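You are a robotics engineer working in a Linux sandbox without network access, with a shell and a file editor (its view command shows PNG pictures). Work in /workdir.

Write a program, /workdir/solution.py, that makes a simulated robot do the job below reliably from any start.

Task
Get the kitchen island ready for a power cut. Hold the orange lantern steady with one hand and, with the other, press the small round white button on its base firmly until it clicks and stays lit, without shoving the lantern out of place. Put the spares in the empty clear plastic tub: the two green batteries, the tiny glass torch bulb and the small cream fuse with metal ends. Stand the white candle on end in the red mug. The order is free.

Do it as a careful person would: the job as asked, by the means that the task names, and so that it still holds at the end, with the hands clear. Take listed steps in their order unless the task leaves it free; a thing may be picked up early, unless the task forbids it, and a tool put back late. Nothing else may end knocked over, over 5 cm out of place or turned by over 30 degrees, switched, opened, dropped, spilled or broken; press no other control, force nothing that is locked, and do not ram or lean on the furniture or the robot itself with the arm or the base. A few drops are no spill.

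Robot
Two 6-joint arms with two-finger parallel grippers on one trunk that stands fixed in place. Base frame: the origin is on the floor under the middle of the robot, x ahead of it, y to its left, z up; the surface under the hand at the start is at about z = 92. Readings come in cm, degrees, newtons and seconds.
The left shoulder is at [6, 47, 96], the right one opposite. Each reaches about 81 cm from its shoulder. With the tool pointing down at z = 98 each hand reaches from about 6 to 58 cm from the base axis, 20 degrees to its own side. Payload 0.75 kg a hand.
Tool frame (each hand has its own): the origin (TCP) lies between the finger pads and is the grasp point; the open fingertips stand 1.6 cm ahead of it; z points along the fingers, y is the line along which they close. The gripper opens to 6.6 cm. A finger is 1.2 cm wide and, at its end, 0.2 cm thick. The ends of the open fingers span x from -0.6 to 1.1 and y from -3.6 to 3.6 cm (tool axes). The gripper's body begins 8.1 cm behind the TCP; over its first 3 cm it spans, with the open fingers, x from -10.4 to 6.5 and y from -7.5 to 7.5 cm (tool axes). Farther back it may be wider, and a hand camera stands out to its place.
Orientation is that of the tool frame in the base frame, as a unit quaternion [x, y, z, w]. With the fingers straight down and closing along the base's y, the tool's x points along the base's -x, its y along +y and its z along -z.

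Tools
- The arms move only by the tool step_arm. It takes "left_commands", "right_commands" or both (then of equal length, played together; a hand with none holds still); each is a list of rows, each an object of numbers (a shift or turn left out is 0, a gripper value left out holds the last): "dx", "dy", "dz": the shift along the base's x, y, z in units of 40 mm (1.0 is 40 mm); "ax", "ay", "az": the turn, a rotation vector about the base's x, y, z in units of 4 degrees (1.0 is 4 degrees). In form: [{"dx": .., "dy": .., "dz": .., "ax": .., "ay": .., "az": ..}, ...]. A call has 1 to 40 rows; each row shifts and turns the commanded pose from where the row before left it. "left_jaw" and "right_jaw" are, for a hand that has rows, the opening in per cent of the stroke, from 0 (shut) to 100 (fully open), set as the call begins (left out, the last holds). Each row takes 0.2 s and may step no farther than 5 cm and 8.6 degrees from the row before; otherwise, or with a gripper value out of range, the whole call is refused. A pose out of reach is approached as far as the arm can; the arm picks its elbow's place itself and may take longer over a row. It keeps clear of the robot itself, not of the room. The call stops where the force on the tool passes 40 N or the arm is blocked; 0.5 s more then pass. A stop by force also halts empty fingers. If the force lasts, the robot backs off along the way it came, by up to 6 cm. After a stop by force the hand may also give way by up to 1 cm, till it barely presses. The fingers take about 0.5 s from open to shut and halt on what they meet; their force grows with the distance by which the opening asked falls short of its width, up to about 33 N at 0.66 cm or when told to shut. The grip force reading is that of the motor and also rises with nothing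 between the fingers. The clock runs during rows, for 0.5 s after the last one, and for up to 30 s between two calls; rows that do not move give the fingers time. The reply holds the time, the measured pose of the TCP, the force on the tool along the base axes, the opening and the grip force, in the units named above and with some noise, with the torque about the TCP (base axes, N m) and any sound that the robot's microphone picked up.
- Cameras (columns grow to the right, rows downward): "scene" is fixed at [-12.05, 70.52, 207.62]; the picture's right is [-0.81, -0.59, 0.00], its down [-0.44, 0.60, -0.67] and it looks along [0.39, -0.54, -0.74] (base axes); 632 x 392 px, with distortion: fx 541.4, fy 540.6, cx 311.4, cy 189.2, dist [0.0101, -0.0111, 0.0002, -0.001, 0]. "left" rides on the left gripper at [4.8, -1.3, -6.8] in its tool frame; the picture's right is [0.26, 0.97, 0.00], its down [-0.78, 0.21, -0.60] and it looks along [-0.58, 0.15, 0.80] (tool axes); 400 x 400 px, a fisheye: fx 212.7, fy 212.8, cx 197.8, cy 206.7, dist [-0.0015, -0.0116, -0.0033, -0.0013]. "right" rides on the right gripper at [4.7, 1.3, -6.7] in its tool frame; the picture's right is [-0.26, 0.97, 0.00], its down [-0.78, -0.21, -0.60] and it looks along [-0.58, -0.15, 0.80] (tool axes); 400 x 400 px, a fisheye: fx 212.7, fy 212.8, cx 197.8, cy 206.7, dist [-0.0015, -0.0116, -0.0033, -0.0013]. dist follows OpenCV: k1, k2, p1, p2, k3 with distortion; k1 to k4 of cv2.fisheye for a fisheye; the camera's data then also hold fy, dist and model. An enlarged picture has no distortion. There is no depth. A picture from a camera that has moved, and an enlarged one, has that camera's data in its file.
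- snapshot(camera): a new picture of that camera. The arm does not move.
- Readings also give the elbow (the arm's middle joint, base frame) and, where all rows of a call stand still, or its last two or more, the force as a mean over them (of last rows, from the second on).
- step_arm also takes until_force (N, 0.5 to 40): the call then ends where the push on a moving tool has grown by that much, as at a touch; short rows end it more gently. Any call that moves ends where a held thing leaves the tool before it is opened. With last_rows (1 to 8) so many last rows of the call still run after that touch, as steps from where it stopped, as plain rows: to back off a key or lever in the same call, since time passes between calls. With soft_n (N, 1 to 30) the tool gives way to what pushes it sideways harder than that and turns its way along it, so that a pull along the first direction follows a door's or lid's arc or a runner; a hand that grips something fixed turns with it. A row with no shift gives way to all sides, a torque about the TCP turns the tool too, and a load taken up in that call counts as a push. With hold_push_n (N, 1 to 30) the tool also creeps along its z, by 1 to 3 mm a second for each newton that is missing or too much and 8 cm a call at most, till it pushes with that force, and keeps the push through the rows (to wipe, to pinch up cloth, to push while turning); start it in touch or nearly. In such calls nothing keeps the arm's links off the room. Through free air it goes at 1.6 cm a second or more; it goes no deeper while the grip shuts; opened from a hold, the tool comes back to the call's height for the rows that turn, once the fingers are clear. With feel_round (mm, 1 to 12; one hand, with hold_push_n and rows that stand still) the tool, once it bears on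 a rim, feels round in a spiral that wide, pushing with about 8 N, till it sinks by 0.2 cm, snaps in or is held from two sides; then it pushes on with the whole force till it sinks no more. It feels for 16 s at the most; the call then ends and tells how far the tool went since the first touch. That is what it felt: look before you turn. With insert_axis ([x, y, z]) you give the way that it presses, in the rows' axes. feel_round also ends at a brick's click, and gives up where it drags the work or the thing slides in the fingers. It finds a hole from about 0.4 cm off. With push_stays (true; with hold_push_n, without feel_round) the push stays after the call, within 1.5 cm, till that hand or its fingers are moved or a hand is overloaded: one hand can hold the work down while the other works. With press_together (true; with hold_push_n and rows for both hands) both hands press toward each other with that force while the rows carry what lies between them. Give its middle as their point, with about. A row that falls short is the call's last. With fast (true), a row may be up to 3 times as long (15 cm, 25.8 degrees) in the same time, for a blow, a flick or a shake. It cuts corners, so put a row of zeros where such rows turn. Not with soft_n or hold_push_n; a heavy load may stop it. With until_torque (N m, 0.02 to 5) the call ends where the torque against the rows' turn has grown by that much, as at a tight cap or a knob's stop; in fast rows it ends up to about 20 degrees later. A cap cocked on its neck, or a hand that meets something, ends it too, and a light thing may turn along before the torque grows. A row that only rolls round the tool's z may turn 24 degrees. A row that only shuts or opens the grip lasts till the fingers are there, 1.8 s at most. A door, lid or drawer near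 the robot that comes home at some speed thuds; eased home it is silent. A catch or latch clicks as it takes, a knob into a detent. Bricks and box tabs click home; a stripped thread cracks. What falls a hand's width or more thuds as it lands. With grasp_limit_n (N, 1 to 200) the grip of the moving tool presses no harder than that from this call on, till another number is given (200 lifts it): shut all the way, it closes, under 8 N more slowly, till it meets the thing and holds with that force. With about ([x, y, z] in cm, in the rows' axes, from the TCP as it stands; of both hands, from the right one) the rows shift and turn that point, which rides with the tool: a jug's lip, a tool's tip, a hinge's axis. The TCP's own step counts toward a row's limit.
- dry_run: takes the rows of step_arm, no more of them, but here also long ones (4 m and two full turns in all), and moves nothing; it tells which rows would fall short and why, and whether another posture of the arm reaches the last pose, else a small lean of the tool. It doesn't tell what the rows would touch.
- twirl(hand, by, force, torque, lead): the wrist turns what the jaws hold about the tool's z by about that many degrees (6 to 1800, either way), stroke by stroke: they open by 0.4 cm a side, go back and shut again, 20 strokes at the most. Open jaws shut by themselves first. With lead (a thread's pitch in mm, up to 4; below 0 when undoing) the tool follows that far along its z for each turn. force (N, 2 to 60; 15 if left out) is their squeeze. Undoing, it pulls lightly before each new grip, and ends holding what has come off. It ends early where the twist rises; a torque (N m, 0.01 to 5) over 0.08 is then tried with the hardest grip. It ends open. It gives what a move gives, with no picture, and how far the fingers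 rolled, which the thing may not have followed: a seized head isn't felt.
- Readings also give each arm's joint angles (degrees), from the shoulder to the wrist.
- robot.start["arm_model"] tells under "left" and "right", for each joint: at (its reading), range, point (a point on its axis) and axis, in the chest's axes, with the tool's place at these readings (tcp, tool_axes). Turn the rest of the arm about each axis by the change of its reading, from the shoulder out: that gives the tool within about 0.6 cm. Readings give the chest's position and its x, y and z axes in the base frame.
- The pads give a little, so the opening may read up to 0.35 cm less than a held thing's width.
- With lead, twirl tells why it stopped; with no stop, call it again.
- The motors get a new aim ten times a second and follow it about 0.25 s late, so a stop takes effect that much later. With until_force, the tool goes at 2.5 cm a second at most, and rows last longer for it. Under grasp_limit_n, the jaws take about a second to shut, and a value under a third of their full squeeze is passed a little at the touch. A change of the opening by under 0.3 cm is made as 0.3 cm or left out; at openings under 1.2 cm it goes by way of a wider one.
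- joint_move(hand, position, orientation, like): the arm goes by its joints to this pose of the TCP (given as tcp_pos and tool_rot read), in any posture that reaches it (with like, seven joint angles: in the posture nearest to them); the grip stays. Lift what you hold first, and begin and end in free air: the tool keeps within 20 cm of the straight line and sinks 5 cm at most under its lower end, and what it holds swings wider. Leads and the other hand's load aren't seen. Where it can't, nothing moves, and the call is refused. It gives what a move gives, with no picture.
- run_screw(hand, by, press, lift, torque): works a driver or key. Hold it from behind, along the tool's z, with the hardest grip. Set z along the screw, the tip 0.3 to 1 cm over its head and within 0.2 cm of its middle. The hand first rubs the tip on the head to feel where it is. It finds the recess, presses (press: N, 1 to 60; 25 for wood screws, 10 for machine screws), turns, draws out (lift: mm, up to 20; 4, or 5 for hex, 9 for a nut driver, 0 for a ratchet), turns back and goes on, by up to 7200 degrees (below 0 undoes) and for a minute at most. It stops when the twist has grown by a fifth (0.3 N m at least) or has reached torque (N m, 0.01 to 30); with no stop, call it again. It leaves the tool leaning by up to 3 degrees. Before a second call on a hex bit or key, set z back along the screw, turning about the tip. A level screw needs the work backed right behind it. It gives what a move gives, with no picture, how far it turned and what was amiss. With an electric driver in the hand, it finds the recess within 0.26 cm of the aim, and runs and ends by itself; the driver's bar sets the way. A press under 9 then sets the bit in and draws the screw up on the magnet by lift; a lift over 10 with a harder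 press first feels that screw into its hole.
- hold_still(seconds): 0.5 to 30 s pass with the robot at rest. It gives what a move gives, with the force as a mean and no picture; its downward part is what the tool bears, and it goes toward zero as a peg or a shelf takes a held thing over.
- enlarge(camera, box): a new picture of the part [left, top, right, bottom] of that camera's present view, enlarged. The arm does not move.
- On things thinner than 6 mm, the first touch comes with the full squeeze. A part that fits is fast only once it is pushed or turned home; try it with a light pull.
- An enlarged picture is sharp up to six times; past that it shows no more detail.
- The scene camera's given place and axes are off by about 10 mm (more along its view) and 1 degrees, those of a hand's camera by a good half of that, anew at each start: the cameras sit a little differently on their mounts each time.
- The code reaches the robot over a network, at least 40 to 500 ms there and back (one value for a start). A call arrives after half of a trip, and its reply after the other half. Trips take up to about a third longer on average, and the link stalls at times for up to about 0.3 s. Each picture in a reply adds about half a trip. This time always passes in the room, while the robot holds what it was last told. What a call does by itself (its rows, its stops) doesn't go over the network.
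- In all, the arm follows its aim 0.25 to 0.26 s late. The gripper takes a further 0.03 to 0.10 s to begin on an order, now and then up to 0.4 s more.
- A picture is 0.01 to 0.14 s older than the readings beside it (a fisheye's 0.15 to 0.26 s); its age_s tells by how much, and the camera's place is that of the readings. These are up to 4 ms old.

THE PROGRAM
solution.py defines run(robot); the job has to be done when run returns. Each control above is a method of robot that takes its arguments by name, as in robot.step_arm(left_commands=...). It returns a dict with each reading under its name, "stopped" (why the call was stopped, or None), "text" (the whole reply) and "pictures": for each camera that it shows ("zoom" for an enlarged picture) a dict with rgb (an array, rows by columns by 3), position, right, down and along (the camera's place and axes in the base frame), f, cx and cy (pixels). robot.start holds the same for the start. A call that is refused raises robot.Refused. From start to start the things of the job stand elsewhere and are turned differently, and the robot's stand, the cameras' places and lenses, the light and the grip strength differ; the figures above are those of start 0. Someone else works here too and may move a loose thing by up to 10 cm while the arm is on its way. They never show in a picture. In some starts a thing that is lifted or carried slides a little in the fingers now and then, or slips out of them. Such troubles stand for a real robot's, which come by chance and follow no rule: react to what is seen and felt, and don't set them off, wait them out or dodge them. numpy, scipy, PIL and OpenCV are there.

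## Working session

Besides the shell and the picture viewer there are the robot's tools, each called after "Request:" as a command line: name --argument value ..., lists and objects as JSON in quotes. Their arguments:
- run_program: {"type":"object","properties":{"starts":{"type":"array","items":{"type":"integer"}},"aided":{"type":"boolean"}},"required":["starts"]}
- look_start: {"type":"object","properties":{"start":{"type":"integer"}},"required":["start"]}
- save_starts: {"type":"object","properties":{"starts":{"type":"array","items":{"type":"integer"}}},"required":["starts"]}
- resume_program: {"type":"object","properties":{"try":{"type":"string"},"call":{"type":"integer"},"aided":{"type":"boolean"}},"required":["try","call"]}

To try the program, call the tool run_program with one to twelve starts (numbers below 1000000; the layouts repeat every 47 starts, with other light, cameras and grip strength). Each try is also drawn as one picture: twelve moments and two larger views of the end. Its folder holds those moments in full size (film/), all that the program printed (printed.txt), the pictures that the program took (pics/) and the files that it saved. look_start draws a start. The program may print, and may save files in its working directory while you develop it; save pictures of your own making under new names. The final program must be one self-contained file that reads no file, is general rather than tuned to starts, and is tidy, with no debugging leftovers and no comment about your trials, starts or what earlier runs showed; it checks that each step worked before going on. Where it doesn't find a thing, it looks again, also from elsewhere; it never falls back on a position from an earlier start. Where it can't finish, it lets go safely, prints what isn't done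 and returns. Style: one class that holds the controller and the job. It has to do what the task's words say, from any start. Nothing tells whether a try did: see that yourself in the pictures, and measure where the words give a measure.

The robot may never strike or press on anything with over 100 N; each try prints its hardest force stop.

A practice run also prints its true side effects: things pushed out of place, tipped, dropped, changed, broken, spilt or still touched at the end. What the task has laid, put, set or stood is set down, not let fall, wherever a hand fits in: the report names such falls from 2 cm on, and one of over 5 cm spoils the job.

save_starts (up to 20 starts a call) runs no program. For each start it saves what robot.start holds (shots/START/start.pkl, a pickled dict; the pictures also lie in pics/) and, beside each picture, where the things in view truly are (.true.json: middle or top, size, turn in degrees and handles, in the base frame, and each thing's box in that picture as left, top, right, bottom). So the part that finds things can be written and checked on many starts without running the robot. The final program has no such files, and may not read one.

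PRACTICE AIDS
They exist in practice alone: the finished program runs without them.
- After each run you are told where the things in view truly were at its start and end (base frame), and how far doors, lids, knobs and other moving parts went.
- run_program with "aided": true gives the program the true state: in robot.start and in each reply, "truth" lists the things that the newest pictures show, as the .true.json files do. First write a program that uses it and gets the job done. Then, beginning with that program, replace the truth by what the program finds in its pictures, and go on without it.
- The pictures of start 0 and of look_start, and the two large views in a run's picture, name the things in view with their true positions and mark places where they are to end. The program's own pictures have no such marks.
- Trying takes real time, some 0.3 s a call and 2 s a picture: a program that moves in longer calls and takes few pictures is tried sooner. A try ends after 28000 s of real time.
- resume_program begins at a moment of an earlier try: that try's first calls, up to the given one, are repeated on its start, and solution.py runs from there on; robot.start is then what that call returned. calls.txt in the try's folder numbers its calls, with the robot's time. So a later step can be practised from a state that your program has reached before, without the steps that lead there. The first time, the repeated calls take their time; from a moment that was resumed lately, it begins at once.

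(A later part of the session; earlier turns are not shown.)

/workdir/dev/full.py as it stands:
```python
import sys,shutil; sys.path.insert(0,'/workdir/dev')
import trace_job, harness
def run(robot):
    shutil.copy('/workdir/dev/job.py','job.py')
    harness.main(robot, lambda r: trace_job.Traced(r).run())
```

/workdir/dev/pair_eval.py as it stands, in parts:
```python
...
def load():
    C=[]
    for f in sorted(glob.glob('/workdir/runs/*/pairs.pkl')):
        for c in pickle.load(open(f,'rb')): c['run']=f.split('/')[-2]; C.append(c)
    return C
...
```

```bash
cd /workdir && cat src/50_see.py
```

```text
    # -- seeing

    def mask_arms(self, view, own=None):
        """Marks the robot's arms as hiding the room, then takes the view's colour balance."""
        for arm in self.arms:
            q = self.joints(arm)
            load = arm.held.spheres if arm.held else np.zeros((0, 4))
            centres, radii = arm_spheres(arm, q, arm.opening, load)
            if arm is own:
                tcp, tool = self.pose(arm)
                for side in (-1, 1):
                    paint(view.seen, project(view, tcp + finger_outline(side, arm.opening) @ tool.T), 0)
                first = len(radii) - len(load)
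                centres, radii = np.vstack([centres[:8], centres[first:]]), np.r_[radii[:8], radii[first:]]
            for centre, radius in zip(centres, radii + 0.6 * (arm is not own)):
                if unit(centre - view.position) @ view.axes[:, 2] > 0.3:
                    paint(view.seen, project(view, ring(centre, centre - view.position, 1.15 * radius, 12)), 0)
        if view.model == "fisheye":
            rows, cols = np.indices(view.seen.shape)
            off_centre = np.hypot(cols - view.centre[0], rows - view.centre[1])
            view.seen[(off_centre > view.focal[0]) | (rows > view.centre[1] + 0.58 * view.focal[1])] = 0
        view.seen = grow(view.seen, -2)
        view.white = worktop_colour(view)
        return view

    def scene_picture(self, picture):
        return moved(make_view(picture), self.scene_error)

    def scene_view(self, points, detail=0.09):
        """One view of some points, joined from enlargements that resolve detail cm."""
        whole = self.scene_picture(self.robot.start["pictures"]["scene"])
        size = np.array(whole.rgb.shape[1::-1])
        zoom = np.clip(np.median(length(points - whole.position)) / whole.focal[0] / detail, 1.2, 5.8)
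        pixels = np.clip(project(whole, points.reshape(-1, 3)), 0, size - 1)
        pixels = pixels[((pixels > 0) & (pixels < size - 1)).all(1)]
        if not len(pixels):
            return None
        tile, low, high = size / zoom, pixels.min(0) - 2, pixels.max(0) + 2
        tiles = []
        for top in spaced(low[1], high[1], tile[1]):
            row = pixels[(pixels[:, 1] >= top) & (pixels[:, 1] <= top + tile[1]), 0]
            for left in spaced(row.min() - 2, row.max() + 2, tile[0]) if len(row) else ():
                corner = np.clip([left, top], 0, size - tile)
                box = np.round(np.r_[corner, corner + tile]).astype(int).tolist()
                tiles.append(self.scene_picture(self.call("enlarge", camera="scene", box=box)["pictures"]["zoom"]))
        return self.mask_arms(tiles[0] if len(tiles) == 1 else mosaic(tiles, whole))

    def hand_picture(self, arm, picture):
        """A hand camera's picture, placed where the camera is thought to be."""
        view = make_view(picture)
        view.read_axes, read_tool = view.axes, view.axes @ arm.lens_axes.T
        view.motors = self.read_joints(arm, (view.position - read_tool @ arm.lens, read_tool))
        tcp, tool = self.pose(arm, view.motors + arm.offsets)
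        view.position, view.axes = tcp + tool @ (arm.lens + arm.lens_error), tool @ arm.lens_axes
        view.arm, view.points = arm, None
        return self.mask_arms(view, arm)

    def magnified(self, view, point, radius):
        """An enlargement round a point of the view that a hand camera has just taken."""
        half = np.clip(radius * view.focal[0] / length(point - view.position), 34, 150)
        middle = np.clip(project(view, point), half, view.rgb.shape[0] - half)
        box = np.round(np.r_[middle - half, middle + half]).astype(int).tolist()
        zoom = make_view(self.call("enlarge", camera=view.arm.name, box=box)["pictures"]["zoom"])
        zoom.position, zoom.axes = view.position, view.axes @ view.read_axes.T @ zoom.axes
        return self.mask_arms(zoom, view.arm)

    def tool_of(self, view):
        """The tool's pose, from the pose of its camera."""
        tool = view.axes @ view.arm.lens_axes.T
        return view.position - tool @ (view.arm.lens + view.arm.lens_error), tool

    def learn_pose(self, view):
        """Refits an arm's joint offsets to all its registered views, and keeps what the newest leaves over."""
        arm = view.arm
        arm.fixes.append((view.motors, *self.tool_of(view)))
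        motors, tcps, tools = (np.array(part) for part in zip(*arm.fixes))

        def misfit(offsets):
            tcp, tool = forward(arm, motors + offsets)
            return np.hstack([tcps - tcp, turn_between(tool, tools)])

        arm.offsets = least_squares(lambda x: np.r_[(misfit(x) / POSE_SPREAD).ravel(), x / JOINT_SPREAD],
                                    arm.offsets, loss="soft_l1").x
        arm.slip = misfit(arm.offsets)[-1]

    def extend_chart(self, view):
        """Adds what a view shows of the grain where the chart has none yet."""
        found = grain(view)
        if found is not None:
            window, points, _, pattern, _ = found
            slope = 2.2 if view.model is None else 1.2
            steep = length((points - view.position)[..., :2]) < slope * (view.position[2] - TOP)
            blank = (self.chart[window] == 0) & (points[..., 0] > self.edge + 0.6)
            self.chart[window] = np.where(blank & steep, pattern, self.chart[window])

    def glance(self, arm):
        return self.hand_picture(arm, self.call("snapshot", camera=arm.name)["pictures"][arm.name])

    def snap(self, arm):
        """Takes a hand picture and, where the chart allows, corrects the hand's pose by it."""
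        view = self.glance(arm)
        fixed = register(self.chart, view, 1.0 if len(arm.fixes) > 2 else 2.5)
        if fixed is None:
            return view
        self.learn_pose(fixed)
        if fixed.position[2] > TOP + 14:
            self.extend_chart(fixed)
        return fixed

    def vantage(self, arm, point, distance, toward=-UP, slant=30, without=()):
        """A posture from which the hand camera sees a point well, looking roughly along toward, or None."""
        count = 2500
        rays = unit(toward + self.random.normal(0, np.radians(slant) / 1.5, (count, 3)))
        beside_fingers = unit(arm.lens_axes @ [0, -0.42, 1])
        tools = frame(rays, self.random.normal(size=(count, 3))) @ frame(beside_fingers, [0, 1.0, 0]).T
        lenses = point - rays * distance * self.random.uniform(0.9, 1.25, (count, 1))
        q, ease = self.postures(arm, lenses - tools @ arm.lens, tools)
        cost = length(rays - toward) * 60 / slant + effort(self.joints(arm), q) + 0.1 * np.maximum(12 - ease, 0)
        sights = np.linspace(point - 2.5 * rays, lenses, 25, axis=1)
        order = np.argsort(cost)
        order = order[((ease > 2) & (clearance(sights, 0, self.standing(without)) > 0.7))[order]][:700]
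        order = order[self.gap(arm, q[order], self.solids(arm)) > 3] if len(order) else order
        return q[order[0]] if len(order) else None

    def look_at(self, arm, point, distance, **options):
        """Brings a hand camera to see a point and takes a picture, or gives None."""
        for _ in range(2):
            posture = self.vantage(arm, point, distance, **options)
            path = None if posture is None else self.route(arm, posture)
            if path is not None:
                self.travel(arm, posture, path)
                return self.snap(arm)
        return None

    def look_from_afar(self, arm, point, without=()):
        """A picture of a point and all round it from about the side of an arm's shoulder, or None."""
        self.park(self.other(arm))
        toward = unit(point - arm.shoulder + self.random.normal(0, 25, 3) - 90 * UP)
        return self.look_at(arm, point, 27, toward=toward, without=without)

    # -- the first survey

    def survey(self):
        """Charts the worktop, calibrates the cameras and finds the things."""
        glimpses = [self.hand_picture(arm, self.robot.start["pictures"][arm.name]) for arm in self.arms]
        for arm in self.arms:
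            folded = self.rest_posture(arm)
            self.drive(arm, [np.r_[self.joints(arm)[0], folded[1:]], folded])
        scene = self.scene_view(plane_grid(WORK_LOW, (WORK_HIGH - WORK_LOW).astype(int) // 2 + 1, cell=2))
        self.edge = front_edge(scene)
        self.extend_chart(scene)
        self.things = list(filter(None, [self.detect("lantern", [scene])]))
        views = [register(self.chart, view, 3.0) for view in glimpses]
        for arm, glimpse, first in zip(self.arms, glimpses, views[:]):
            if first is not None:
                self.learn_pose(first)
            own = [glimpse]
            for inward, aside in ((18, 42), (17, 22), (9, 6)):
                spot = at_height([self.edge + inward, aside * np.sign(arm.shoulder[1])], 0)
                own.append(self.look_at(arm, spot, 30))
            self.calibrate_friction(arm)
            self.park(arm)
            own = [view for view in own if view is not None]
            self.calibrate_lens(arm, own)
            views += own[1:]
        self.take_stock(self.calibrate_scene(scene, [view for view in views if view and view.points is not None]))
        if self.known("lantern"):
            self.see_lantern()

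    def calibrate_lens(self, arm, views):
        """Finds where the hand camera truly sits on its hand."""
        for _ in range(3):
            error = camera_offset([posed(view, arm.lens, arm.lens_axes) for view in views], arm.opening)
            if error is not None:
                arm.lens_error = error
                return
            spot = at_height([self.edge + 8, arm.shoulder[1] * self.random.uniform(0.7, 1.1)], 0)
            views = list(filter(None, views + [self.look_at(arm, spot, 18)]))
        raise Setback(f"the {arm.name} camera does not show the fingertips")

    def calibrate_scene(self, scene, views):
        """Fits the scene camera's pose to the hand views, redraws the chart and gives all views anew."""
        picks = [np.linspace(0, len(view.points) - 1, 40).astype(int) for view in views]

        def placed(values):
            camera, result = moved(scene, values[:6]), []
            for i, view in enumerate(views):
                arm, first = view.arm, 6 + 6 * (view.arm is self.arms[1])
                tcp, tool = forward(arm, view.motors + values[first:first + 6])
                rays = (view.points[picks[i]] - scene.position) @ scene.axes @ camera.axes.T
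                lens = posed(view, tcp + tool @ (arm.lens + arm.lens_error), tool @ arm.lens_axes)
                result.append((moved(lens, values[18 + 6 * i:24 + 6 * i]),
                               camera.position + rays * (TOP - camera.position[2]) / rays[:, 2:]))
            return result

        spread = np.r_[np.ones(6), JOINT_SPREAD, JOINT_SPREAD, np.tile(POSE_SPREAD, len(views))]

        def misfit(values):
            errors = [project(view, points) - view.pixels[pick] for (view, points), pick in zip(placed(values), picks)]
            return np.r_[np.ravel(errors) / 0.7, values / spread]

        start = np.r_[np.zeros(6), self.arms[0].offsets, self.arms[1].offsets, np.zeros(6 * len(views))]
        values = least_squares(misfit, start, method="lm", x_scale=spread, max_nfev=12 * len(start)).x
        self.scene_error = values[:6]
        scene, views = moved(scene, values[:6]), [view for view, _ in placed(values)]
        self.chart[:], self.edge = 0, front_edge(scene)
        for arm in self.arms:
            arm.fixes = []
        for view in [scene] + views:
            self.extend_chart(view)
        for view in views:
            self.learn_pose(view)
        return [scene] + views
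```

```bash
cd /workdir && cp solution.py dev/final_v2.py && cp dev/full.py solution.py
```

```text
(no output)
```

Request:
run_program --starts '[20034,20036,20041]' --aided true

```text
start 20034: the program ran to its end; ended at 780 s after 415 calls; force stops 1, the hardest at 40 N; side effects: none; picture: runs/056_start20034/film.png
truly, at the start (base frame, cm): wind-up lantern middle [48.6, -18.8, 105.4], turned 138.0 degrees; lantern switch middle [52.8, -14.1, 96.5], slid to -0.0 (shut 0.0, open 0.4); torch battery middle [43.4, 16.7, 95.0], turned 179.0 degrees; food tub middle [51.3, -1.9, 95.5], turned -9.0 degrees; torch battery middle [52.6, 15.9, 95.0], turned 98.0 degrees; torch bulb middle [36.4, -10.3, 92.6], turned -85.0 degrees; cartridge fuse middle [36.8, 1.6, 92.7], turned -67.0 degrees; household candle middle [37.0, -35.3, 93.0], turned 130.0 degrees; red mug middle [37.9, -50.5, 96.5], turned 77.0 degrees; lantern crank middle [42.0, -12.9, 95.5], turned to 0.0 degrees (shut 0.0, open 360.0); sugar cane stick middle [59.2, 38.0, 93.4], turned -176.0 degrees; juice glass middle [63.0, -15.0, 96.8], turned 90.0 degrees; sugar cane stick middle [62.8, 38.0, 93.4], turned -4.0 degrees; juice glass middle [65.0, 60.0, 96.8], turned 90.0 degrees; juice glass middle [62.0, -38.0, 96.8], turned 90.0 degrees
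truly, at the end (base frame, cm): wind-up lantern middle [48.3, -19.4, 105.4], turned 138.0 degrees; lantern switch middle [52.5, -14.7, 96.5], slid to -0.0 (shut 0.0, open 0.4); torch battery middle [51.1, 1.4, 95.4], turned 148.0 degrees; food tub middle [52.1, -1.9, 95.5], turned -3.0 degrees; torch battery middle [48.7, -2.4, 95.4], turned 170.0 degrees; torch bulb middle [55.8, 0.9, 93.0], turned 2.0 degrees; cartridge fuse middle [52.8, -3.7, 93.1], turned -35.0 degrees; household candle middle [37.8, -52.3, 100.6], turned -148.0 degrees; red mug middle [37.9, -50.5, 96.5], turned 77.0 degrees; sugar cane stick middle [59.2, 38.0, 93.4], turned -176.0 degrees; juice glass middle [62.0, -38.0, 96.8], turned 90.0 degrees; lantern crank middle [41.6, -13.5, 95.5], turned to -0.6 degrees (shut 0.0, open 360.0)
truly, parts that move: lantern switch slides from 0 (shut) to 4 (open) mm: -0 at the start, -0 to 4 on the way, -0 at the end; lantern crank turns from 0 (shut) to 360 (open) degrees: 0 at the start, -0.7 to 0 on the way, -0.6 at the end; island bowl cupboard left drawer slides from 0 (shut) to 300 (open) mm: 0 at the start, 0 to 0 on the way, 0 at the end; cane mill crank turns from 0 (shut) to 360 (open) degrees: -0 at the start, -0 to -0 on the way, -0 at the end; island gadget cupboard left drawer slides from 0 (shut) to 300 (open) mm: 0 at the start, 0 to 0 on the way, 0 at the end; island bowl cupboard right drawer slides from 0 (shut) to 300 (open) mm: 0 at the start, 0 to 0 on the way, 0 at the end; island gadget cupboard right drawer slides from 0 (shut) to 300 (open) mm: 0 at the start, 0 to 0 on the way, 0 at the end

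start 20036: the program ran to its end; ended at 643 s after 379 calls; force stops 2, the hardest at 40 N; side effects: none; picture: runs/056_start20036/film.png
truly, at the start (base frame, cm): wind-up lantern middle [58.0, -26.7, 105.4], turned 176.0 degrees; lantern switch middle [58.5, -20.4, 96.5], slid to -0.0 (shut 0.0, open 0.4); torch battery middle [49.9, 19.1, 95.0], turned 27.0 degrees; food tub middle [46.5, -9.9, 95.5], turned -105.0 degrees; torch battery middle [46.4, 26.1, 95.0], turned -146.0 degrees; torch bulb middle [38.8, 0.4, 92.6], turned 2.0 degrees; cartridge fuse middle [44.9, 10.8, 92.7], turned -89.0 degrees; household candle middle [35.1, -44.7, 93.0], turned 150.0 degrees; red mug middle [51.9, -56.6, 96.5], turned -94.0 degrees; sugar cane stick middle [59.2, 38.0, 93.4], turned -176.0 degrees; sugar cane stick middle [62.8, 38.0, 93.4], turned -4.0 degrees; juice glass middle [65.0, 60.0, 96.8], turned 90.0 degrees
truly, at the end (base frame, cm): wind-up lantern middle [58.6, -26.7, 105.4], turned 175.0 degrees; lantern switch middle [59.1, -20.4, 96.5], slid to -0.0 (shut 0.0, open 0.4); torch battery middle [42.8, -12.1, 95.4], turned -52.0 degrees; food tub middle [46.9, -9.9, 95.5], turned -107.0 degrees; torch battery middle [50.5, -7.8, 95.9], turned -80.0 degrees; cartridge fuse middle [45.8, -9.4, 93.1], turned 99.0 degrees; household candle middle [52.8, -55.0, 100.6], turned -139.0 degrees; red mug middle [51.9, -56.6, 96.5], turned -94.0 degrees; lantern crank middle [49.7, -26.0, 95.5], turned to 0.0 degrees (shut 0.0, open 360.0); sugar cane stick middle [59.2, 38.0, 93.4], turned -176.0 degrees; juice glass middle [62.0, -38.0, 96.8], turned 90.0 degrees
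truly, parts that move: lantern switch slides from 0 (shut) to 4 (open) mm: -0 at the start, -0 to 2.5 on the way, -0 at the end; lantern crank turns from 0 (shut) to 360 (open) degrees: 0 at the start, 0 to 0 on the way, 0 at the end; island bowl cupboard left drawer slides from 0 (shut) to 300 (open) mm: 0 at the start, 0 to 0 on the way, 0 at the end; cane mill crank turns from 0 (shut) to 360 (open) degrees: -0 at the start, -0 to -0 on the way, -0 at the end; island bowl cupboard right drawer slides from 0 (shut) to 300 (open) mm: 0 at the start, 0 to 0 on the way, 0 at the end; island gadget cupboard left drawer slides from 0 (shut) to 300 (open) mm: 0 at the start, 0 to 0 on the way, 0 at the end; island gadget cupboard right drawer slides from 0 (shut) to 300 (open) mm: 0 at the start, 0 to 0 on the way, 0 at the end; citrus press lever turns from 0 (shut) to 80 (open) degrees: -0 at the start, -0 to -0 on the way, -0 at the end

start 20041: the program ran to its end; ended at 838 s after 445 calls; force stops 1, the hardest at 40 N; side effects: none; picture: runs/056_start20041/film.png
truly, at the start (base frame, cm): wind-up lantern middle [54.1, -10.4, 105.4], turned 58.0 degrees; torch battery middle [48.1, 27.5, 95.0], turned -143.0 degrees; food tub middle [53.7, 7.3, 95.5], turned 81.0 degrees; torch battery middle [57.8, 18.6, 95.0], turned 18.0 degrees; torch bulb middle [43.3, -11.4, 92.6], turned 27.0 degrees; cartridge fuse middle [44.7, 10.3, 92.7], turned -177.0 degrees; household candle middle [37.9, -33.0, 93.0], turned 176.0 degrees; red mug middle [54.9, -26.8, 96.5], turned -103.0 degrees; sugar cane stick middle [64.2, 43.0, 93.4], turned -176.0 degrees; sugar cane stick middle [67.8, 43.0, 93.4], turned -4.0 degrees; juice glass middle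 [67.0, -33.0, 96.8], turned 90.0 degrees
truly, at the end (base frame, cm): wind-up lantern middle [56.7, -12.5, 105.4], turned 74.0 degrees; lantern switch middle [62.8, -14.3, 96.5], slid to -0.0 (shut 0.0, open 0.4); torch battery middle [56.7, 6.0, 95.4], turned -49.0 degrees; food tub middle [54.5, 7.1, 95.5], turned 81.0 degrees; torch battery middle [53.2, 8.5, 95.4], turned 29.0 degrees; torch bulb middle [57.6, 2.9, 93.0], turned 43.0 degrees; cartridge fuse middle [53.8, 3.9, 93.1], turned -124.0 degrees; household candle middle [55.2, -24.6, 100.6], turned -102.0 degrees; red mug middle [54.9, -26.8, 96.5], turned -103.0 degrees
truly, parts that move: lantern switch slides from 0 (shut) to 4 (open) mm: -0 at the start, -0 to 4 on the way, -0 at the end; island bowl cupboard left drawer slides from 0 (shut) to 300 (open) mm: 0 at the start, 0 to 0 on the way, 0 at the end; cane mill crank turns from 0 (shut) to 360 (open) degrees: -0 at the start, -0 to -0 on the way, -0 at the end; lantern crank turns from 0 (shut) to 360 (open) degrees: 0 at the start, 0 to 0.1 on the way, 0 at the end; island bowl cupboard right drawer slides from 0 (shut) to 300 (open) mm: 0 at the start, 0 to 0 on the way, 0 at the end; island gadget cupboard right drawer slides from 0 (shut) to 300 (open) mm: 0 at the start, 0 to 0 on the way, 0 at the end; island gadget cupboard left drawer slides from 0 (shut) to 300 (open) mm: 0 at the start, 0 to 0 on the way, 0 at the end
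```

```bash
cd /workdir && cp dev/final_v2.py solution.py && md5sum solution.py && sed -n '/light_lantern/,$p' runs/056_start20036/log.txt | cut -c1-230
```

```text
ef47672c5b4385eacf5a28f91116af3b  solution.py
 240    391s light_lantern
 241    391s  detect lantern ('lantern(58.1,-26.9,0.0,177)', 0.62, 'err(0.1,-0.2,1) z13.4 t0')
 241    391s  follow_lantern 1 views sure True lantern(58.1,-27.0,0.0,177) 0.64 margin 0.100 face 0.37 err(0.1,-0.3,1) z13.4 t0
 241    391s  see_lantern lantern(58.1,-27.0,0.0,177) 0.64 err(0.1,-0.3,1) z13.4 t0
 241    391s  plan_press none
 241    391s  pressing_pose lantern(58.1,-27.0,0.0,177) -> lantern(45.2,-23.6,0.0,224)
 241    391s  plan_stroke right 14/14 lift 2 cost 0.4 y_z -0.00
 241    391s  stroke lantern * *
 241    391s   take_handle right lantern *
 242    400s    jaw right 3.8 -> 3.8 F 0.1 tip [ 26.49 -47.42  26.71] z [ 0.34 -0.   -0.94] q [  0. -35.  95.  -0. 100.  -0.]
 244    404s    detect lantern ('lantern(58.1,-26.8,0.0,177)', 0.65, 'err(0.1,-0.1,1) z13.4 t0')
 244    404s    follow_lantern 1 views sure True lantern(58.1,-27.0,0.0,177) 0.67 margin 0.099 face 0.36 err(0.1,-0.3,1) z13.4 t0
 249    410s    jaw right 0 -> 0.95 F 33.2 tip [ 58.19 -27.39  25.39] z [ 0.94 -0.09 -0.32] q [ 34.   6.  85. -62.  43.  69.]
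 250    410s   take_handle seen lantern(58.5,-27.3,-0.3,175) 0.29 [([58.0, -26.7, 105.4], 176.0, 0), -0.0]
 253    414s   bear [0. 0. 6.] moved [-0.   -0.02  0.01] F [ 6.59  6.87 -4.65] [([58.0, -26.7, 105.4], 176.0, 0), -0.0]
   STOPPED 256 stopped in row 7 (right hand): the force on the tool passed its limit at 40 N (the readings are from after the stop); the commanded pose is now the measured one
 256    419s SETBACK the right arm was stopped: stopped in row 7 (right hand): the force on the tool passed its limit at 40 N (the readings are from after the stop); the commanded pose is now the measured one
 256    419s recover
 258    421s  before set down [([58.2, -25.8, 105.5], 179.0, 1), -0.0] 0.95
 260    423s  bear [0. 0. 0.] moved [ 0.02 -0.   -0.01] F [-7.3  -7.61 -5.41] [([58.2, -25.8, 105.5], 179.0, 1), -0.0]
 260    423s  release right 3.8
 261    424s   jaw right 3.8 -> 3.76 F 0.1 tip [ 58.18 -26.6   25.45] z [ 0.94 -0.03 -0.34] q [ 34.   5.  85. -58.  40.  63.]
 265    429s  let_go_of_handle [([58.4, -25.8, 105.4], 179.0, 0), -0.0]
 267    432s light_lantern
 268    432s  detect lantern ('lantern(58.6,-25.9,0.0,-179)', 0.64, 'err(0.2,-0.1,2) z13.4 t0')
 268    432s  follow_lantern 1 views sure True lantern(58.6,-26.0,0.0,-179) 0.66 margin 0.097 face 0.34 err(0.2,-0.2,2) z13.4 t0
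 268    432s  see_lantern lantern(58.6,-26.0,0.0,-179) 0.66 err(0.2,-0.2,2) z13.4 t0
 268    432s  plan_press none
 268    432s  pressing_pose lantern(58.6,-26.0,0.0,-179) -> lantern(44.8,-24.6,0.0,239)
 268    432s  plan_stroke right 14/14 lift 2 cost 0.4 y_z -0.00
 268    432s  stroke lantern * *
 268    432s   take_handle right lantern *
 270    439s    detect lantern ('lantern(58.6,-25.9,0.0,-179)', 0.64, 'err(0.2,-0.1,2) z13.4 t0')
 270    439s    follow_lantern 1 views sure True lantern(58.6,-25.9,0.0,-179) 0.64 margin 0.091 face 0.28 err(0.2,-0.1,2) z13.4 t0
 275    446s    jaw right 0 -> 0.99 F 32.9 tip [ 58.64 -26.51  25.45] z [ 0.96  0.02 -0.28] q [ 32.   4.  89. -63.  34.  68.]
 276    446s   take_handle seen lantern(59.1,-26.5,-0.2,-179) 0.25 [([58.4, -25.8, 105.4], 180.0, 0), -0.0]
 279    449s   bear [0. 0. 6.] moved [ 0.02 -0.05 -0.01] F [ 7.31  5.59 -4.69] [([58.5, -25.8, 105.4], -179.0, 0), -0.0]
 288    486s   before set down [([45.0, -24.0, 106.6], -120.0, 3), -0.0] 0.95
 291    489s   bear [0. 0. 0.] moved [-0.16  0.09  0.01] F [11.28  4.78  3.83] [([45.0, -24.2, 105.7], -120.0, 3), -0.0]
 291    489s   release right 3.8
 292    491s    jaw right 3.8 -> 3.76 F 0.1 tip [ 44.77 -25.34  25.65] z [ 0.48  0.83 -0.28] q [  8. -13. 108.  73.  52. -83.]
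 295    494s   let_go_of_handle [([45.5, -23.3, 105.4], -120.0, 0), -0.0]
 297    498s  detect lantern ('lantern(45.6,-23.3,0.0,-120)', 0.49, 'err(0.1,0.0,-0) z13.4 t0')
 297    498s  follow_lantern 1 views sure True lantern(45.6,-23.3,0.0,-120) 0.49 margin 0.079 face 0.37 err(0.1,0.0,-0) z13.4 t0
 297    498s  see_lantern lantern(45.6,-23.3,0.0,-120) 0.49 err(0.1,0.0,-0) z13.4 t0
 297    498s  plan_press left 3.9 push [-0.03  0.45  0.89] q [-72.  40.  72.  93.  22. -61.] hold z [-0.93 -0.   -0.37] q [ 12. -11. 102.  62.  51. -72.]
 298    504s  jaw left 0 -> 0.0 F 26.0 tip [26.81 47.4  27.18] z [ 0.33  0.01 -0.94] q [  1. -34.  93.  -0. 102.   1.]
 298    504s  take_handle right lantern *
 300    507s   detect lantern ('lantern(45.6,-23.2,0.0,-120)', 0.49, 'err(0.1,0.1,0) z13.4 t0')
 300    507s   follow_lantern 1 views sure True lantern(45.6,-23.2,0.0,-120) 0.49 margin 0.074 face 0.37 err(0.1,0.1,0) z13.4 t0
 304    512s   jaw right 0 -> 0.95 F 33.1 tip [ 45.5  -24.41  25.68] z [ 0.46  0.81 -0.37] q [ 10. -10. 102.  63.  53. -74.]
 305    512s  take_handle seen lantern(45.7,-24.3,-0.1,-120) 0.32 [([45.6, -23.4, 105.5], -119.0, 0), -0.0]
 310    525s  bear [ -0.  -0. -12.] moved [-0.11 -0.04 -0.03] F [-2.09 -3.39 19.1 ] [([45.5, -23.4, 105.4], -119.0, 0), -0.0]
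 316    529s  find_button [-0.11 -1.1  -0.12] [([45.5, -23.4, 105.4], -119.0, 0), -0.0]
 319    534s    push [-0.1  -0.25  0.01] F [-14. -17.   3.] heard None 
 320    536s    push [-0.   -0.07 -0.04] F [-14. -17.   3.] heard None 
 321    537s    push [-0.04  0.14 -0.01] F [-14. -17.   4.] heard None 
 322    539s    push [-0.1   0.37  0.01] F [-14. -18.   4.] heard None 
 323    540s    push [-0.05  0.47  0.06] F [-14. -18.   4.] heard None 
 324    542s    push [-0.05  0.71  0.02] F [-14. -17.   4.] heard None 
 325    543s    push [ 0.05  0.95 -0.08] F [-14. -17.   3.] heard None 
 326    545s    push [ 0.04  1.13 -0.08] F [-14. -18.   3.] heard None 
 327    547s    push [ 0.05  1.23 -0.02] F [-15. -19.   4.] heard None 
 328    548s    push [ 0.2   1.34 -0.02] F [-15. -20.   4.] heard None 
   SOUND 329 heard click
 330    550s    push [ 0.39  1.48 -0.05] F [-15. -21.   4.] heard click [([45.5, -23.4, 105.4], -119.0, 0), 0.25]
 332    552s    push [ 0.7   1.32 -0.31] F [-14. -19.   4.] heard None [([45.5, -23.4, 105.4], -119.0, 0), 0.11]
 335    556s  before set down [([45.5, -23.4, 105.4], -119.0, 0), -0.0] 0.95
 337    558s  bear [0. 0. 0.] moved [-0.02  0.01  0.01] F [ 5.22 -3.09  3.98] [([45.5, -23.4, 105.4], -119.0, 0), -0.0]
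 337    558s  release right 3.8
 338    560s   jaw right 3.8 -> 3.76 F 0.1 tip [ 45.35 -24.47  25.57] z [ 0.45  0.81 -0.37] q [ 10. -10. 102.  64.  54. -74.]
 342    564s  let_go_of_handle [([45.5, -23.4, 105.4], -119.0, 0), -0.0]
 342    564s recover
 346    578s restore_lantern
 347    578s  detect lantern ('lantern(45.6,-23.3,0.0,-120)', 0.49, 'err(0.1,0.1,-1) z13.4 t0')
 347    578s  follow_lantern 1 views sure True lantern(45.6,-23.3,0.0,-120) 0.49 margin 0.065 face 0.36 err(0.1,0.1,-1) z13.4 t0
 347    578s  see_lantern lantern(45.6,-23.3,0.0,-120) 0.49 err(0.1,0.1,-1) z13.4 t0
 347    578s  plan_stroke right 14/14 lift 2 cost 0.4 y_z 0.03
 347    578s  stroke lantern * *
 347    578s   take_handle right lantern *
 349    583s    detect lantern ('lantern(45.6,-23.2,0.0,-121)', 0.49, 'err(0.1,0.2,-2) z13.4 t0')
 349    583s    follow_lantern 1 views sure True lantern(45.6,-23.2,0.0,-121) 0.49 margin 0.068 face 0.36 err(0.1,0.2,-2) z13.4 t0
 353    588s    jaw right 0 -> 0.95 F 32.8 tip [ 45.76 -24.1   25.35] z [ 0.48  0.81 -0.35] q [ 11. -11. 103.  65.  50. -73.]
 354    588s   take_handle seen lantern(46.0,-24.0,-0.3,-122) 0.32 [([45.6, -23.4, 105.5], -119.0, 0), -0.0]
 357    591s   bear [0. 0. 6.] moved [-0.06  0.05 -0.  ] F [ 5.44 -0.8  -4.88] [([45.6, -23.4, 105.4], -119.0, 0), -0.0]
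 368    628s   before set down [([58.3, -26.6, 105.5], 176.0, 1), -0.0] 0.99
 371    631s   bear [0. 0. 0.] moved [-0.03 -0.09 -0.02] F [6.51 1.99 5.7 ] [([58.3, -26.7, 105.5], 176.0, 1), -0.0]
 371    631s   release right 3.8
 372    633s    jaw right 3.8 -> 3.76 F 0.0 tip [ 58.02 -27.43  26.33] z [ 0.94 -0.07 -0.33] q [ 34.   5.  84. -59.  42.  68.]
 375    636s   let_go_of_handle [([58.6, -26.7, 105.4], 175.0, 0), -0.0]
 377    640s  detect lantern ('lantern(58.7,-26.8,0.0,175)', 0.65, 'err(0.1,-0.1,0) z13.4 t0')
 377    640s  follow_lantern 1 views sure True lantern(58.7,-26.8,0.0,175) 0.65 margin 0.092 face 0.26 err(0.1,-0.1,0) z13.4 t0
 377    640s  see_lantern lantern(58.7,-26.8,0.0,175) 0.65 err(0.1,-0.1,0) z13.4 t0
 377    640s recover
 379    642s unload
The job is done.
real time 1381 cpu 76
```

```bash
cd /workdir && sed -n '/light_lantern/,$p' runs/056_start20041/log.txt | grep -v "detect lantern\|follow_lantern\|  push \|jaw \|release" | cut -c1-210; echo ======; grep -n -B12 -A3 STOPPED runs/056_start20034/log.txt | cut -c1-210; grep SETBACK runs/056_start20034/log.txt | cut -c1-150;  grep -B6 -A2 STOPPED runs/056_start20036/log.txt | head -12| cut -c1-210
```

```text
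 222    438s light_lantern
 224    438s  see_lantern lantern(57.8,-11.4,0.0,70) 0.67 err(0.7,0.4,0) z13.4 t0
 224    438s  plan_press none
 224    438s  pressing_pose lantern(57.8,-11.4,0.0,70) -> lantern(56.7,-11.4,0.0,215)
 224    438s  plan_stroke right 14/25 lift 0 cost 1.2 y_z 0.93
 224    438s  stroke lantern * *
 224    438s   take_handle right lantern *
 236    470s   take_handle seen lantern(57.7,-11.4,-0.5,72) 0.63 [([57.0, -11.8, 105.4], 70.0, 0), -0.0]
 239    474s   bear [0. 0. 6.] moved [-0.03  0.05 -0.  ] F [ -3.97  -3.64 -13.61] [([56.9, -11.8, 105.4], 71.0, 0), -0.0]
 242    489s   before set down [([55.8, -12.5, 105.5], 136.0, 1), -0.0] 0.88
 244    492s   bear [0. 0. 0.] moved [ 0.1   0.   -0.02] F [-19.09  -4.94  -4.04] [([55.9, -12.5, 105.5], 136.0, 1), -0.0]
 248    497s   let_go_of_handle [([56.2, -12.5, 105.4], 136.0, 0), -0.0]
 251    502s  see_lantern lantern(56.8,-12.2,0.0,136) 0.61 err(0.6,0.3,0) z13.4 t0
 251    502s  plan_stroke right 14/14 lift 0 cost 0.7 y_z 0.88
 251    502s  stroke lantern * *
 251    502s   take_handle right lantern *
 259    514s   take_handle seen lantern(56.5,-12.0,-0.2,138) 0.43 [([56.2, -12.6, 105.4], 132.0, 0), -0.0]
 262    518s   bear [0. 0. 6.] moved [-0.02  0.04  0.52] F [-15.1  -19.24 -24.02] [([56.3, -12.5, 105.9], 132.0, 1), -0.0]
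 262    518s SETBACK the right arm cannot move straight there
 262    518s recover
 264    520s  before set down [([56.3, -12.4, 106.0], 132.0, 1), -0.0] 0.99
 267    524s  bear [0. 0. 0.] moved [-0.14  0.02 -0.03] F [4.98 6.22 7.45] [([56.2, -12.3, 105.5], 132.0, 1), -0.0]
 271    530s  let_go_of_handle [([56.3, -12.2, 105.4], 132.0, 0), -0.0]
 273    535s light_lantern
 275    535s  see_lantern lantern(57.0,-11.8,0.0,133) 0.61 err(0.7,0.4,1) z13.4 t0
 275    535s  plan_press none
 275    535s  pressing_pose lantern(57.0,-11.8,0.0,133) -> lantern(56.4,-10.0,0.0,240)
 275    535s  plan_stroke right 15/18 lift 0 cost 1.0 y_z 0.86
 275    535s  stroke lantern * *
 275    535s   take_handle right lantern *
 283    552s   take_handle seen lantern(56.6,-11.7,-0.1,133) 0.41 [([56.3, -12.2, 105.4], 128.0, 0), -0.0]
 285    554s   bear [0. 0. 6.] moved [ 0.14 -0.04  0.03] F [-13.11 -15.51 -19.35] [([56.3, -12.2, 105.5], 128.0, 0), -0.0]
 288    571s   before set down [([55.2, -9.9, 105.4], -143.0, 0), -0.0] 0.99
 290    573s   bear [0. 0. 0.] moved [ 0.02  0.02 -0.01] F [-16.5   -5.56  -0.98] [([55.2, -9.9, 105.4], -142.0, 0), -0.0]
 294    579s   let_go_of_handle [([55.2, -9.9, 105.4], -142.0, 0), -0.0]
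 297    583s  see_lantern lantern(56.0,-9.5,0.0,-141) 0.57 err(0.8,0.4,1) z13.4 t0
 297    583s  plan_stroke right 4/4 lift 0 cost 1.2 y_z -0.00
 297    583s  stroke lantern * *
 297    583s   take_handle right lantern *
 307    598s   take_handle seen lantern(55.9,-9.8,-0.1,-143) 0.36 [([55.2, -9.9, 105.4], -142.0, 0), -0.0]
 310    602s   bear [0. 0. 6.] moved [-0.03  0.04 -0.  ] F [ 6.25  3.07 -6.75] [([55.2, -9.8, 105.4], -143.0, 0), -0.0]
 312    608s   before set down [([55.2, -10.2, 105.4], -121.0, 0), -0.0] 0.95
 314    610s   bear [0. 0. 0.] moved [ 0.02 -0.04 -0.  ] F [-7.12 -3.    1.62] [([55.2, -10.3, 105.4], -121.0, 0), -0.0]
 319    617s   let_go_of_handle [([55.2, -10.3, 105.4], -121.0, 0), -0.0]
 322    622s  see_lantern lantern(55.9,-9.9,0.0,-120) 0.60 err(0.7,0.4,1) z13.4 t0
 322    622s  plan_press left 2.5 push [ 0.25 -0.35  0.9 ] q [-60.  30.  87.  86.  26. 132.] hold z [-0.96  0.   -0.27] q [ 25.  15.  74.  63.  38. -69.]
 323    628s  take_handle right lantern *
 331    639s  take_handle seen lantern(56.3,-10.0,-0.3,-121) 0.32 [([55.3, -10.3, 105.4], -121.0, 0), -0.0]
 336    653s  bear [ -0.  -0. -12.] moved [-0.11 -0.04  0.03] F [ 8.29  1.72 24.92] [([55.2, -10.3, 105.4], -120.0, 0), -0.0]
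 341    658s  find_button [ 0.08  0.11 -0.14] [([55.2, -10.2, 105.4], -120.0, 0), -0.0]
   SOUND 345 heard click
 357    677s  before set down [([55.2, -10.3, 105.4], -121.0, 0), -0.0] 0.95
 359    679s  bear [0. 0. 0.] moved [-0.03 -0.   -0.02] F [ 0.89  0.09 -2.61] [([55.2, -10.3, 105.4], -121.0, 0), -0.0]
 364    686s  let_go_of_handle [([55.2, -10.3, 105.4], -121.0, 0), -0.0]
 364    686s recover
 368    701s restore_lantern
 370    701s  see_lantern lantern(55.9,-9.9,0.0,-120) 0.60 err(0.7,0.4,1) z13.4 t0
 370    701s  plan_stroke right 11/29 lift 0 cost 0.7 y_z 0.12
 370    701s  stroke lantern * *
 370    701s   take_handle right lantern *
 378    714s   take_handle seen lantern(55.9,-10.4,-0.2,-120) 0.33 [([55.2, -10.2, 105.4], -120.0, 0), -0.0]
 381    718s   bear [0. 0. 6.] moved [ 0.02  0.05 -0.02] F [ 6.78  5.38 -8.  ] [([55.2, -10.2, 105.4], -119.0, 0), -0.0]
 384    731s   before set down [([55.9, -11.5, 105.4], 177.0, 0), -0.0] 0.95
 386    733s   bear [0. 0. 0.] moved [ 0.03  0.01 -0.02] F [ -8.15 -11.3   -4.49] [([55.9, -11.5, 105.4], 176.0, 0), -0.0]
 390    739s   let_go_of_handle [([55.9, -11.5, 105.4], 176.0, 0), -0.0]
 393    744s  see_lantern lantern(56.6,-11.1,0.0,178) 0.69 err(0.7,0.4,2) z13.4 t0
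 393    744s  plan_stroke right 14/18 lift 0 cost 1.1 y_z -0.94
 393    744s  stroke lantern * *
 393    744s   take_handle right lantern *
 402    760s   take_handle seen lantern(56.9,-11.7,-0.1,174) 0.46 [([55.9, -11.5, 105.4], 176.0, 0), -0.0]
 405    763s   bear [0. 0. 6.] moved [ 0.03 -0.04  0.02] F [-16.37  -5.67 -18.27] [([56.0, -11.6, 105.5], 176.0, 0), -0.0]
   STOPPED 407 stopped in row 32 (right hand): the force on the tool passed its limit at 40 N (the readings are from after the stop); the commanded pose is now the measured one
 407    780s SETBACK the right arm was stopped: stopped in row 32 (right hand): the force on the tool passed its limit at 40 N (the readings are from after the stop); the commanded pose is now the measured one
 407    780s recover
 409    782s  before set down [([56.9, -12.1, 105.4], 99.0, 0), -0.0] 0.9
 411    784s  bear [0. 0. 0.] moved [-0.   -0.   -0.01] F [10.63 13.48  9.38] [([56.9, -12.1, 105.4], 99.0, 0), -0.0]
 415    790s  let_go_of_handle [([56.9, -12.1, 105.4], 99.0, 0), -0.0]
 417    796s restore_lantern
 419    796s  see_lantern lantern(57.6,-11.7,0.0,99) 0.67 err(0.7,0.4,-0) z13.4 t0
 419    796s  plan_stroke right 5/5 lift 0 cost 1.7 y_z -0.83
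 419    796s  stroke lantern * *
 419    796s   take_handle right lantern *
 430    813s   take_handle seen lantern(57.7,-12.2,-0.2,98) 0.38 [([56.7, -12.2, 105.5], 99.0, 1), -0.0]
 432    815s   bear [0. 0. 6.] moved [ 0.09 -0.03 -0.04] F [24.36 10.56  5.09] [([56.7, -12.3, 105.5], 98.0, 0), -0.0]
 434    822s   before set down [([56.7, -12.5, 105.4], 74.0, 0), -0.0] 0.97
 436    824s   bear [0. 0. 0.] moved [ 0.01 -0.03 -0.  ] F [-3.99 -6.85 -0.04] [([56.7, -12.5, 105.4], 74.0, 0), -0.0]
 440    830s   let_go_of_handle [([56.7, -12.5, 105.4], 74.0, 0), -0.0]
 443    835s  see_lantern lantern(57.4,-12.1,0.0,73) 0.67 err(0.7,0.4,-1) z13.4 t0
 443    835s recover
 445    838s unload
The job is done.
real time 1797 cpu 96
======
55-  86    174s   shows_inside bulb(54.9,0.2,0.0,171) True err(-0.3,-0.1,-96) z1.0 t90
56-  86    174s recover
57-  88    176s deliver battery tub
58-  88    176s  check_delivery tub
59-  88    176s  pick battery .
60-  88    176s   plan left 895 grasps -> tub 16.3 at [50.82 -0.43  1.85] z [ 0.32 -0.66 -0.68] roll -0.00
61-  88    176s   plan right 0 grasps -> tub None
62-  88    176s   take left battery *
63-  89    179s    jaw left 5.6 -> 5.59 F 0.1 tip [25.12 48.05 25.59] z [ 0.35  0.02 -0.94] q [  2. -39. 100.   1.  99.   2.]
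64-  91    183s    confirm battery(52.3,15.5,0.0,0) -> battery(52.3,15.3,0.0,0) 0.59 reg err(-0.3,-0.6,-98) z3.0 t0
65-  93    185s    confirm battery(52.3,15.3,0.0,0) -> battery(52.3,15.4,0.0,0) 0.50 reg err(-0.3,-0.5,-98) z3.0 t0
66-  95    189s    jaw left 0 -> 3.25 F 33.2 tip [52.65 14.78  4.51] z [ 0.34 -0.65 -0.68] q [-25.  19.  93. -47.  37.  67.]
67:   STOPPED 96 stopped in row 5 (left hand): the held thing left the tool; the commanded pose is now the measured one
68-  98    195s    jaw left 5.6 -> 5.62 F 0.2 tip [51.25 17.21 10.46] z [ 0.32 -0.65 -0.69] q [-23.  12.  91. -40.  46.  60.]
69-  98    195s SETBACK the battery has slipped out of the left hand
70-  98    195s recover
71- 101    200s deliver battery tub
72- 101    200s  check_delivery tub
73- 105    207s  detect battery None
74- 105    207s  detect lying battery ('lying battery(55.3,16.6,0.0,15)', 0.65, 'err(-0.1,-0.4,-90) z1.7 t90')
75- 105    207s  pick battery .
76- 105    207s   plan left 1497 grasps -> tub 16.2 at [51.07  0.3   1.91] z [ 0.31 -0.58 -0.75] roll 0.00
77- 105    207s   plan right 10 grasps -> tub 15.4 at [51.07 -0.32  1.79] z [ 0.64  0.49 -0.59] roll 0.00
78- 105    207s   take right battery *
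79- 106    211s    jaw right 5.6 -> 5.59 F 0.0 tip [ 26.43 -47.02  27.05] z [ 0.33 -0.01 -0.94] q [  1. -35.  94.  -1. 101.   1.]
80- 108    218s    confirm battery(43.1,16.4,0.0,0) -> battery(43.1,16.3,0.0,0) 0.80 reg err(-0.3,-0.4,-179) z3.0 t0
81- 110    220s    confirm battery(43.1,16.3,0.0,0) -> battery(43.3,16.5,0.0,0) 0.78 reg err(-0.1,-0.2,-179) z3.0 t0
82- 112    224s    jaw right 0 -> 3.25 F 33.1 tip [43.75 17.14  4.63] z [ 0.5   0.63 -0.59] q [ 62.  54.  34. -12.  40.  16.]
83:   STOPPED 113 stopped in row 5 (right hand): the force on the tool passed its limit at 40 N (the readings are from after the stop); the commanded pose is now the measured one
84- 115    228s SETBACK something is in the right hand's way
85- 115    228s recover
86- 117    230s deliver battery tub
  98    195s SETBACK the battery has slipped out of the left hand
 115    228s SETBACK something is in the right hand's way
 172    327s SETBACK the battery has to be gripped anew
 185    353s SETBACK the grip on the battery failed
 200    382s SETBACK the grip on the battery failed
 314    597s SETBACK the button does not show
 125    219s    confirm battery(46.8,25.8,0.0,0) -> battery(46.6,25.2,0.0,0) 0.68 reg err(0.2,-0.9,146) z3.0 t0
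 127    222s    jaw left 0 -> 3.19 F 33.2 tip [46.37 24.44  4.22] z [-0.25 -0.77 -0.58] q [ -7.  26.  87. -53.  85. 115.]
 129    226s  put left tub
 129    226s   plan left 1 grasps -> tub 21.0 at [ 46.82 -11.09   3.23] z [ 0.5  -0.64 -0.58] roll -0.00
 129    226s   route 5 legs
 132    233s   confirm tub(47.2,-10.8,0.0,73) -> tub(47.2,-10.7,0.0,70) 0.58 reg err(0.5,-0.7,176) z3.5 t0
   STOPPED 133 stopped in row 2 (left hand): the force on the tool passed its limit at 40 N (the readings are from after the stop); the commanded pose is now the measured one
 133    235s SETBACK the left arm was stopped: stopped in row 2 (left hand): the force on the tool passed its limit at 40 N (the readings are from after the stop); the commanded pose is now the measured one
 133    235s recover
--
 179    294s   plan right 1275 grasps -> mug 3.8 at [ 52.88 -55.71   8.6 ] z [ 0.55 -0.84  0.02] roll -0.00
 179    294s   take right candle *
```

```bash
cd /workdir && cat > /tmp/lt.py <<'E'
import pickle,sys,numpy as np
log=pickle.load(open(sys.argv[1]+'/log.pkl','rb')); last={}
for i,(n,k,r) in enumerate(log[:int(sys.argv[2])]):
    for t in r.get('truth') or []:
        if t['name'] in('wind-up lantern','food tub','red mug') and r.get('pictures'):
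            v=(tuple(t['centre'][:2]),t.get('yaw'))
            if t['name'] not in last or np.hypot(*np.subtract(v[0],last[t['name']][0]))>0.35: print(i,n,r.get('time'),t['name'],v); last[t['name']]=v
E
python3 /tmp/lt.py runs/056_start20041 226; sed -n '1,/light_lantern/p' runs/056_start20041/log.txt | grep -v "detect \|shows_inside\|wick\|jaw " | cut -c1-170 | tail -75
```

```text
0 start 0.0 wind-up lantern ((54.1, -10.4), 58.0)
0 start 0.0 food tub ((53.7, 7.3), 81.0)
0 start 0.0 red mug ((54.9, -26.8), -103.0)
46 snapshot None food tub ((54.1, 7.1), 79.0)
99 snapshot None wind-up lantern ((57.1, -11.8), 70.0)
112 snapshot None food tub ((54.5, 7.0), 81.0)
  74    152s   plan right 159 grasps -> tub inf at [56.86  7.16  1.07] z [-0.26  0.02 -0.97] roll -0.01
  74    152s   take left bulb *
  76    161s    confirm bulb(44.9,-16.9,0.0,-73) -> bulb(44.9,-16.9,0.0,-73) 0.34 reg err(0.6,0.1,-0) z0.6 t0
  76    161s SETBACK the bulb does not show where it was
  76    161s recover
  79    170s deliver bulb tub
  79    170s  check_delivery tub
  83    178s  pick bulb .
  83    178s   plan left 18 grasps -> tub 22.9 at [56.1   4.64  2.44] z [ 0.62 -0.19 -0.76] roll 0.04
  83    178s   plan right 139 grasps -> tub inf at [52.68  7.28  2.99] z [ 0.28 -0.2  -0.94] roll 0.20
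  83    178s   take left bulb *
  85    187s    confirm bulb(45.0,-16.9,0.0,-71) -> bulb(45.2,-17.0,0.0,-71) 0.38 reg err(0.9,0.0,2) z0.6 t0
  87    190s    confirm bulb(45.2,-17.0,0.0,-71) -> bulb(44.6,-16.8,0.0,-105) 0.48 reg err(0.3,0.2,-32) z0.6 t0
  97    212s  put left tub
  97    212s   plan left 1 grasps -> tub 24.0 at [58.49  3.47  2.99] z [ 0.4  -0.58 -0.71] roll 0.04
  97    212s   route 3 legs
 100    220s   confirm tub(55.0,7.1,0.0,82) -> tub(55.2,7.0,0.0,82) 0.57 UNREG err(1.1,-0.1,3) z3.5 t0
 107    230s   lowered [-0.06 -0.1  -0.27] width 0.94
 107    230s   release left 2.1
 110    235s  check_delivery tub
 114    246s   confirm tub(55.2,7.0,0.0,82) -> tub(55.3,6.9,0.0,83) 0.47 reg err(0.8,-0.1,2) z3.5 t0
 114    246s recover
 116    249s deliver battery tub
 116    249s  check_delivery tub
 116    249s  pick battery .
 116    249s   plan left 1500 grasps -> tub 9.2 at [57.96  6.87  0.46] z [ 0.71 -0.14 -0.69] roll 0.00
 116    249s   plan right 0 grasps -> tub None
 116    249s   take left battery *
 119    257s    confirm battery(48.5,27.6,0.0,90) -> battery(48.4,27.6,0.0,90) 0.49 reg err(0.3,0.1,-127) z3.0 t0
 121    259s    confirm battery(48.4,27.6,0.0,90) -> battery(48.4,27.6,0.0,90) 0.47 reg err(0.3,0.1,-127) z3.0 t0
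 125    267s  put left tub
 125    267s   plan left 1 grasps -> tub 9.6 at [57.52  6.44  0.44] z [ 0.71 -0.15 -0.69] roll 0.00
 129    279s   confirm tub(55.3,6.9,0.0,83) -> tub(54.7,6.7,0.0,85) 0.52 UNREG err(0.2,-0.3,4) z3.5 t0
 138    292s   lowered [-0.07 -0.25  0.11] width 3.25
 138    292s   release left 4.4
 142    299s  check_delivery tub
 146    308s   confirm tub(54.7,6.7,0.0,85) -> tub(55.5,7.1,0.0,83) 0.64 reg err(0.9,0.1,2) z3.5 t0
 146    308s recover
 148    311s deliver battery tub 2
 148    311s  check_delivery tub
 148    311s  pick battery .
 148    311s   plan left 552 grasps -> tub 8.0 at [53.49  8.74  1.87] z [ 0.5  -0.27 -0.82] roll 0.00
 148    311s   plan right 0 grasps -> tub None
 148    311s   take left battery *
 151    319s    confirm battery(58.3,18.8,0.0,8) -> battery(57.9,18.6,0.0,8) 0.59 UNREG err(0.1,0.0,-10) z3.0 t0
 153    322s    confirm battery(57.9,18.6,0.0,8) -> battery(58.2,18.7,0.0,8) 0.66 reg err(0.4,0.1,-10) z3.0 t0
 157    329s  put left tub
 157    329s   plan left 1 grasps -> tub 8.0 at [53.46  8.62  0.99] z [ 0.56 -0.1  -0.82] roll 0.00
 160    333s   confirm tub(55.5,7.1,0.0,83) -> tub(55.6,7.2,0.0,79) 0.65 reg err(1.0,0.2,-2) z3.5 t0
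 169    346s   lowered [ 0.17  0.14 -0.17] width 3.26
 169    346s   release left 4.4
 173    353s  check_delivery tub
 177    363s   confirm tub(55.6,7.2,0.0,79) -> tub(55.1,7.3,0.0,76) 0.58 UNREG err(0.5,0.3,-5) z3.5 t0
 177    363s recover
 179    367s deliver candle mug
 179    367s  check_delivery mug
 179    367s  pick candle .
 181    371s    confirm candle(38.7,-32.7,0.0,86) -> candle(38.6,-32.7,0.0,86) 0.74 reg err(0.7,0.3,-180) z1.0 t0
 184    374s    confirm candle(38.6,-32.7,0.0,86) -> candle(38.7,-32.7,0.0,87) 0.74 reg err(0.8,0.3,-179) z1.0 t0
 185    374s    confirm candle(38.7,-32.7,0.0,87) -> candle(38.7,-32.9,0.0,87) 0.90 reg err(0.8,0.1,-179) z1.0 t0
 185    374s   plan left 0 grasps -> mug None
 185    374s   plan right 1271 grasps -> mug 3.8 at [ 57.01 -24.9    8.6 ] z [ 0.97 -0.25 -0.04] roll 0.01
 185    374s   take right candle *
 188    383s    confirm candle(38.7,-32.9,0.0,-93) -> candle(38.7,-32.9,0.0,-93) 0.84 reg err(0.8,0.1,1) z1.0 t0
 191    387s    confirm candle(38.7,-32.9,0.0,-93) -> candle(38.7,-32.9,0.0,-94) 0.79 reg err(0.8,0.1,0) z1.0 t0
 196    395s  put right mug
 196    395s   plan right 1 grasps -> mug 3.8 at [ 57.03 -24.83   8.6 ] z [ 0.98 -0.19 -0.04] roll 0.01
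      candle shift [3.8 0.2 0.  0. ]
 202    404s   confirm mug(56.0,-24.6,0.0,-103) -> mug(55.5,-24.4,0.0,-111) 0.56 UNREG err(0.2,0.5,-8) z4.5 t0
 212    419s   lowered [ 0.17  0.19 -0.19] width 1.96
 212    419s   release right 6.6
 216    426s  check_delivery mug
 220    436s   confirm mug(55.5,-24.4,0.0,-111) -> mug(55.8,-24.6,0.0,-101) 0.49 reg err(0.5,0.3,2) z4.5 t0
 220    436s recover
 222    438s light_lantern
```

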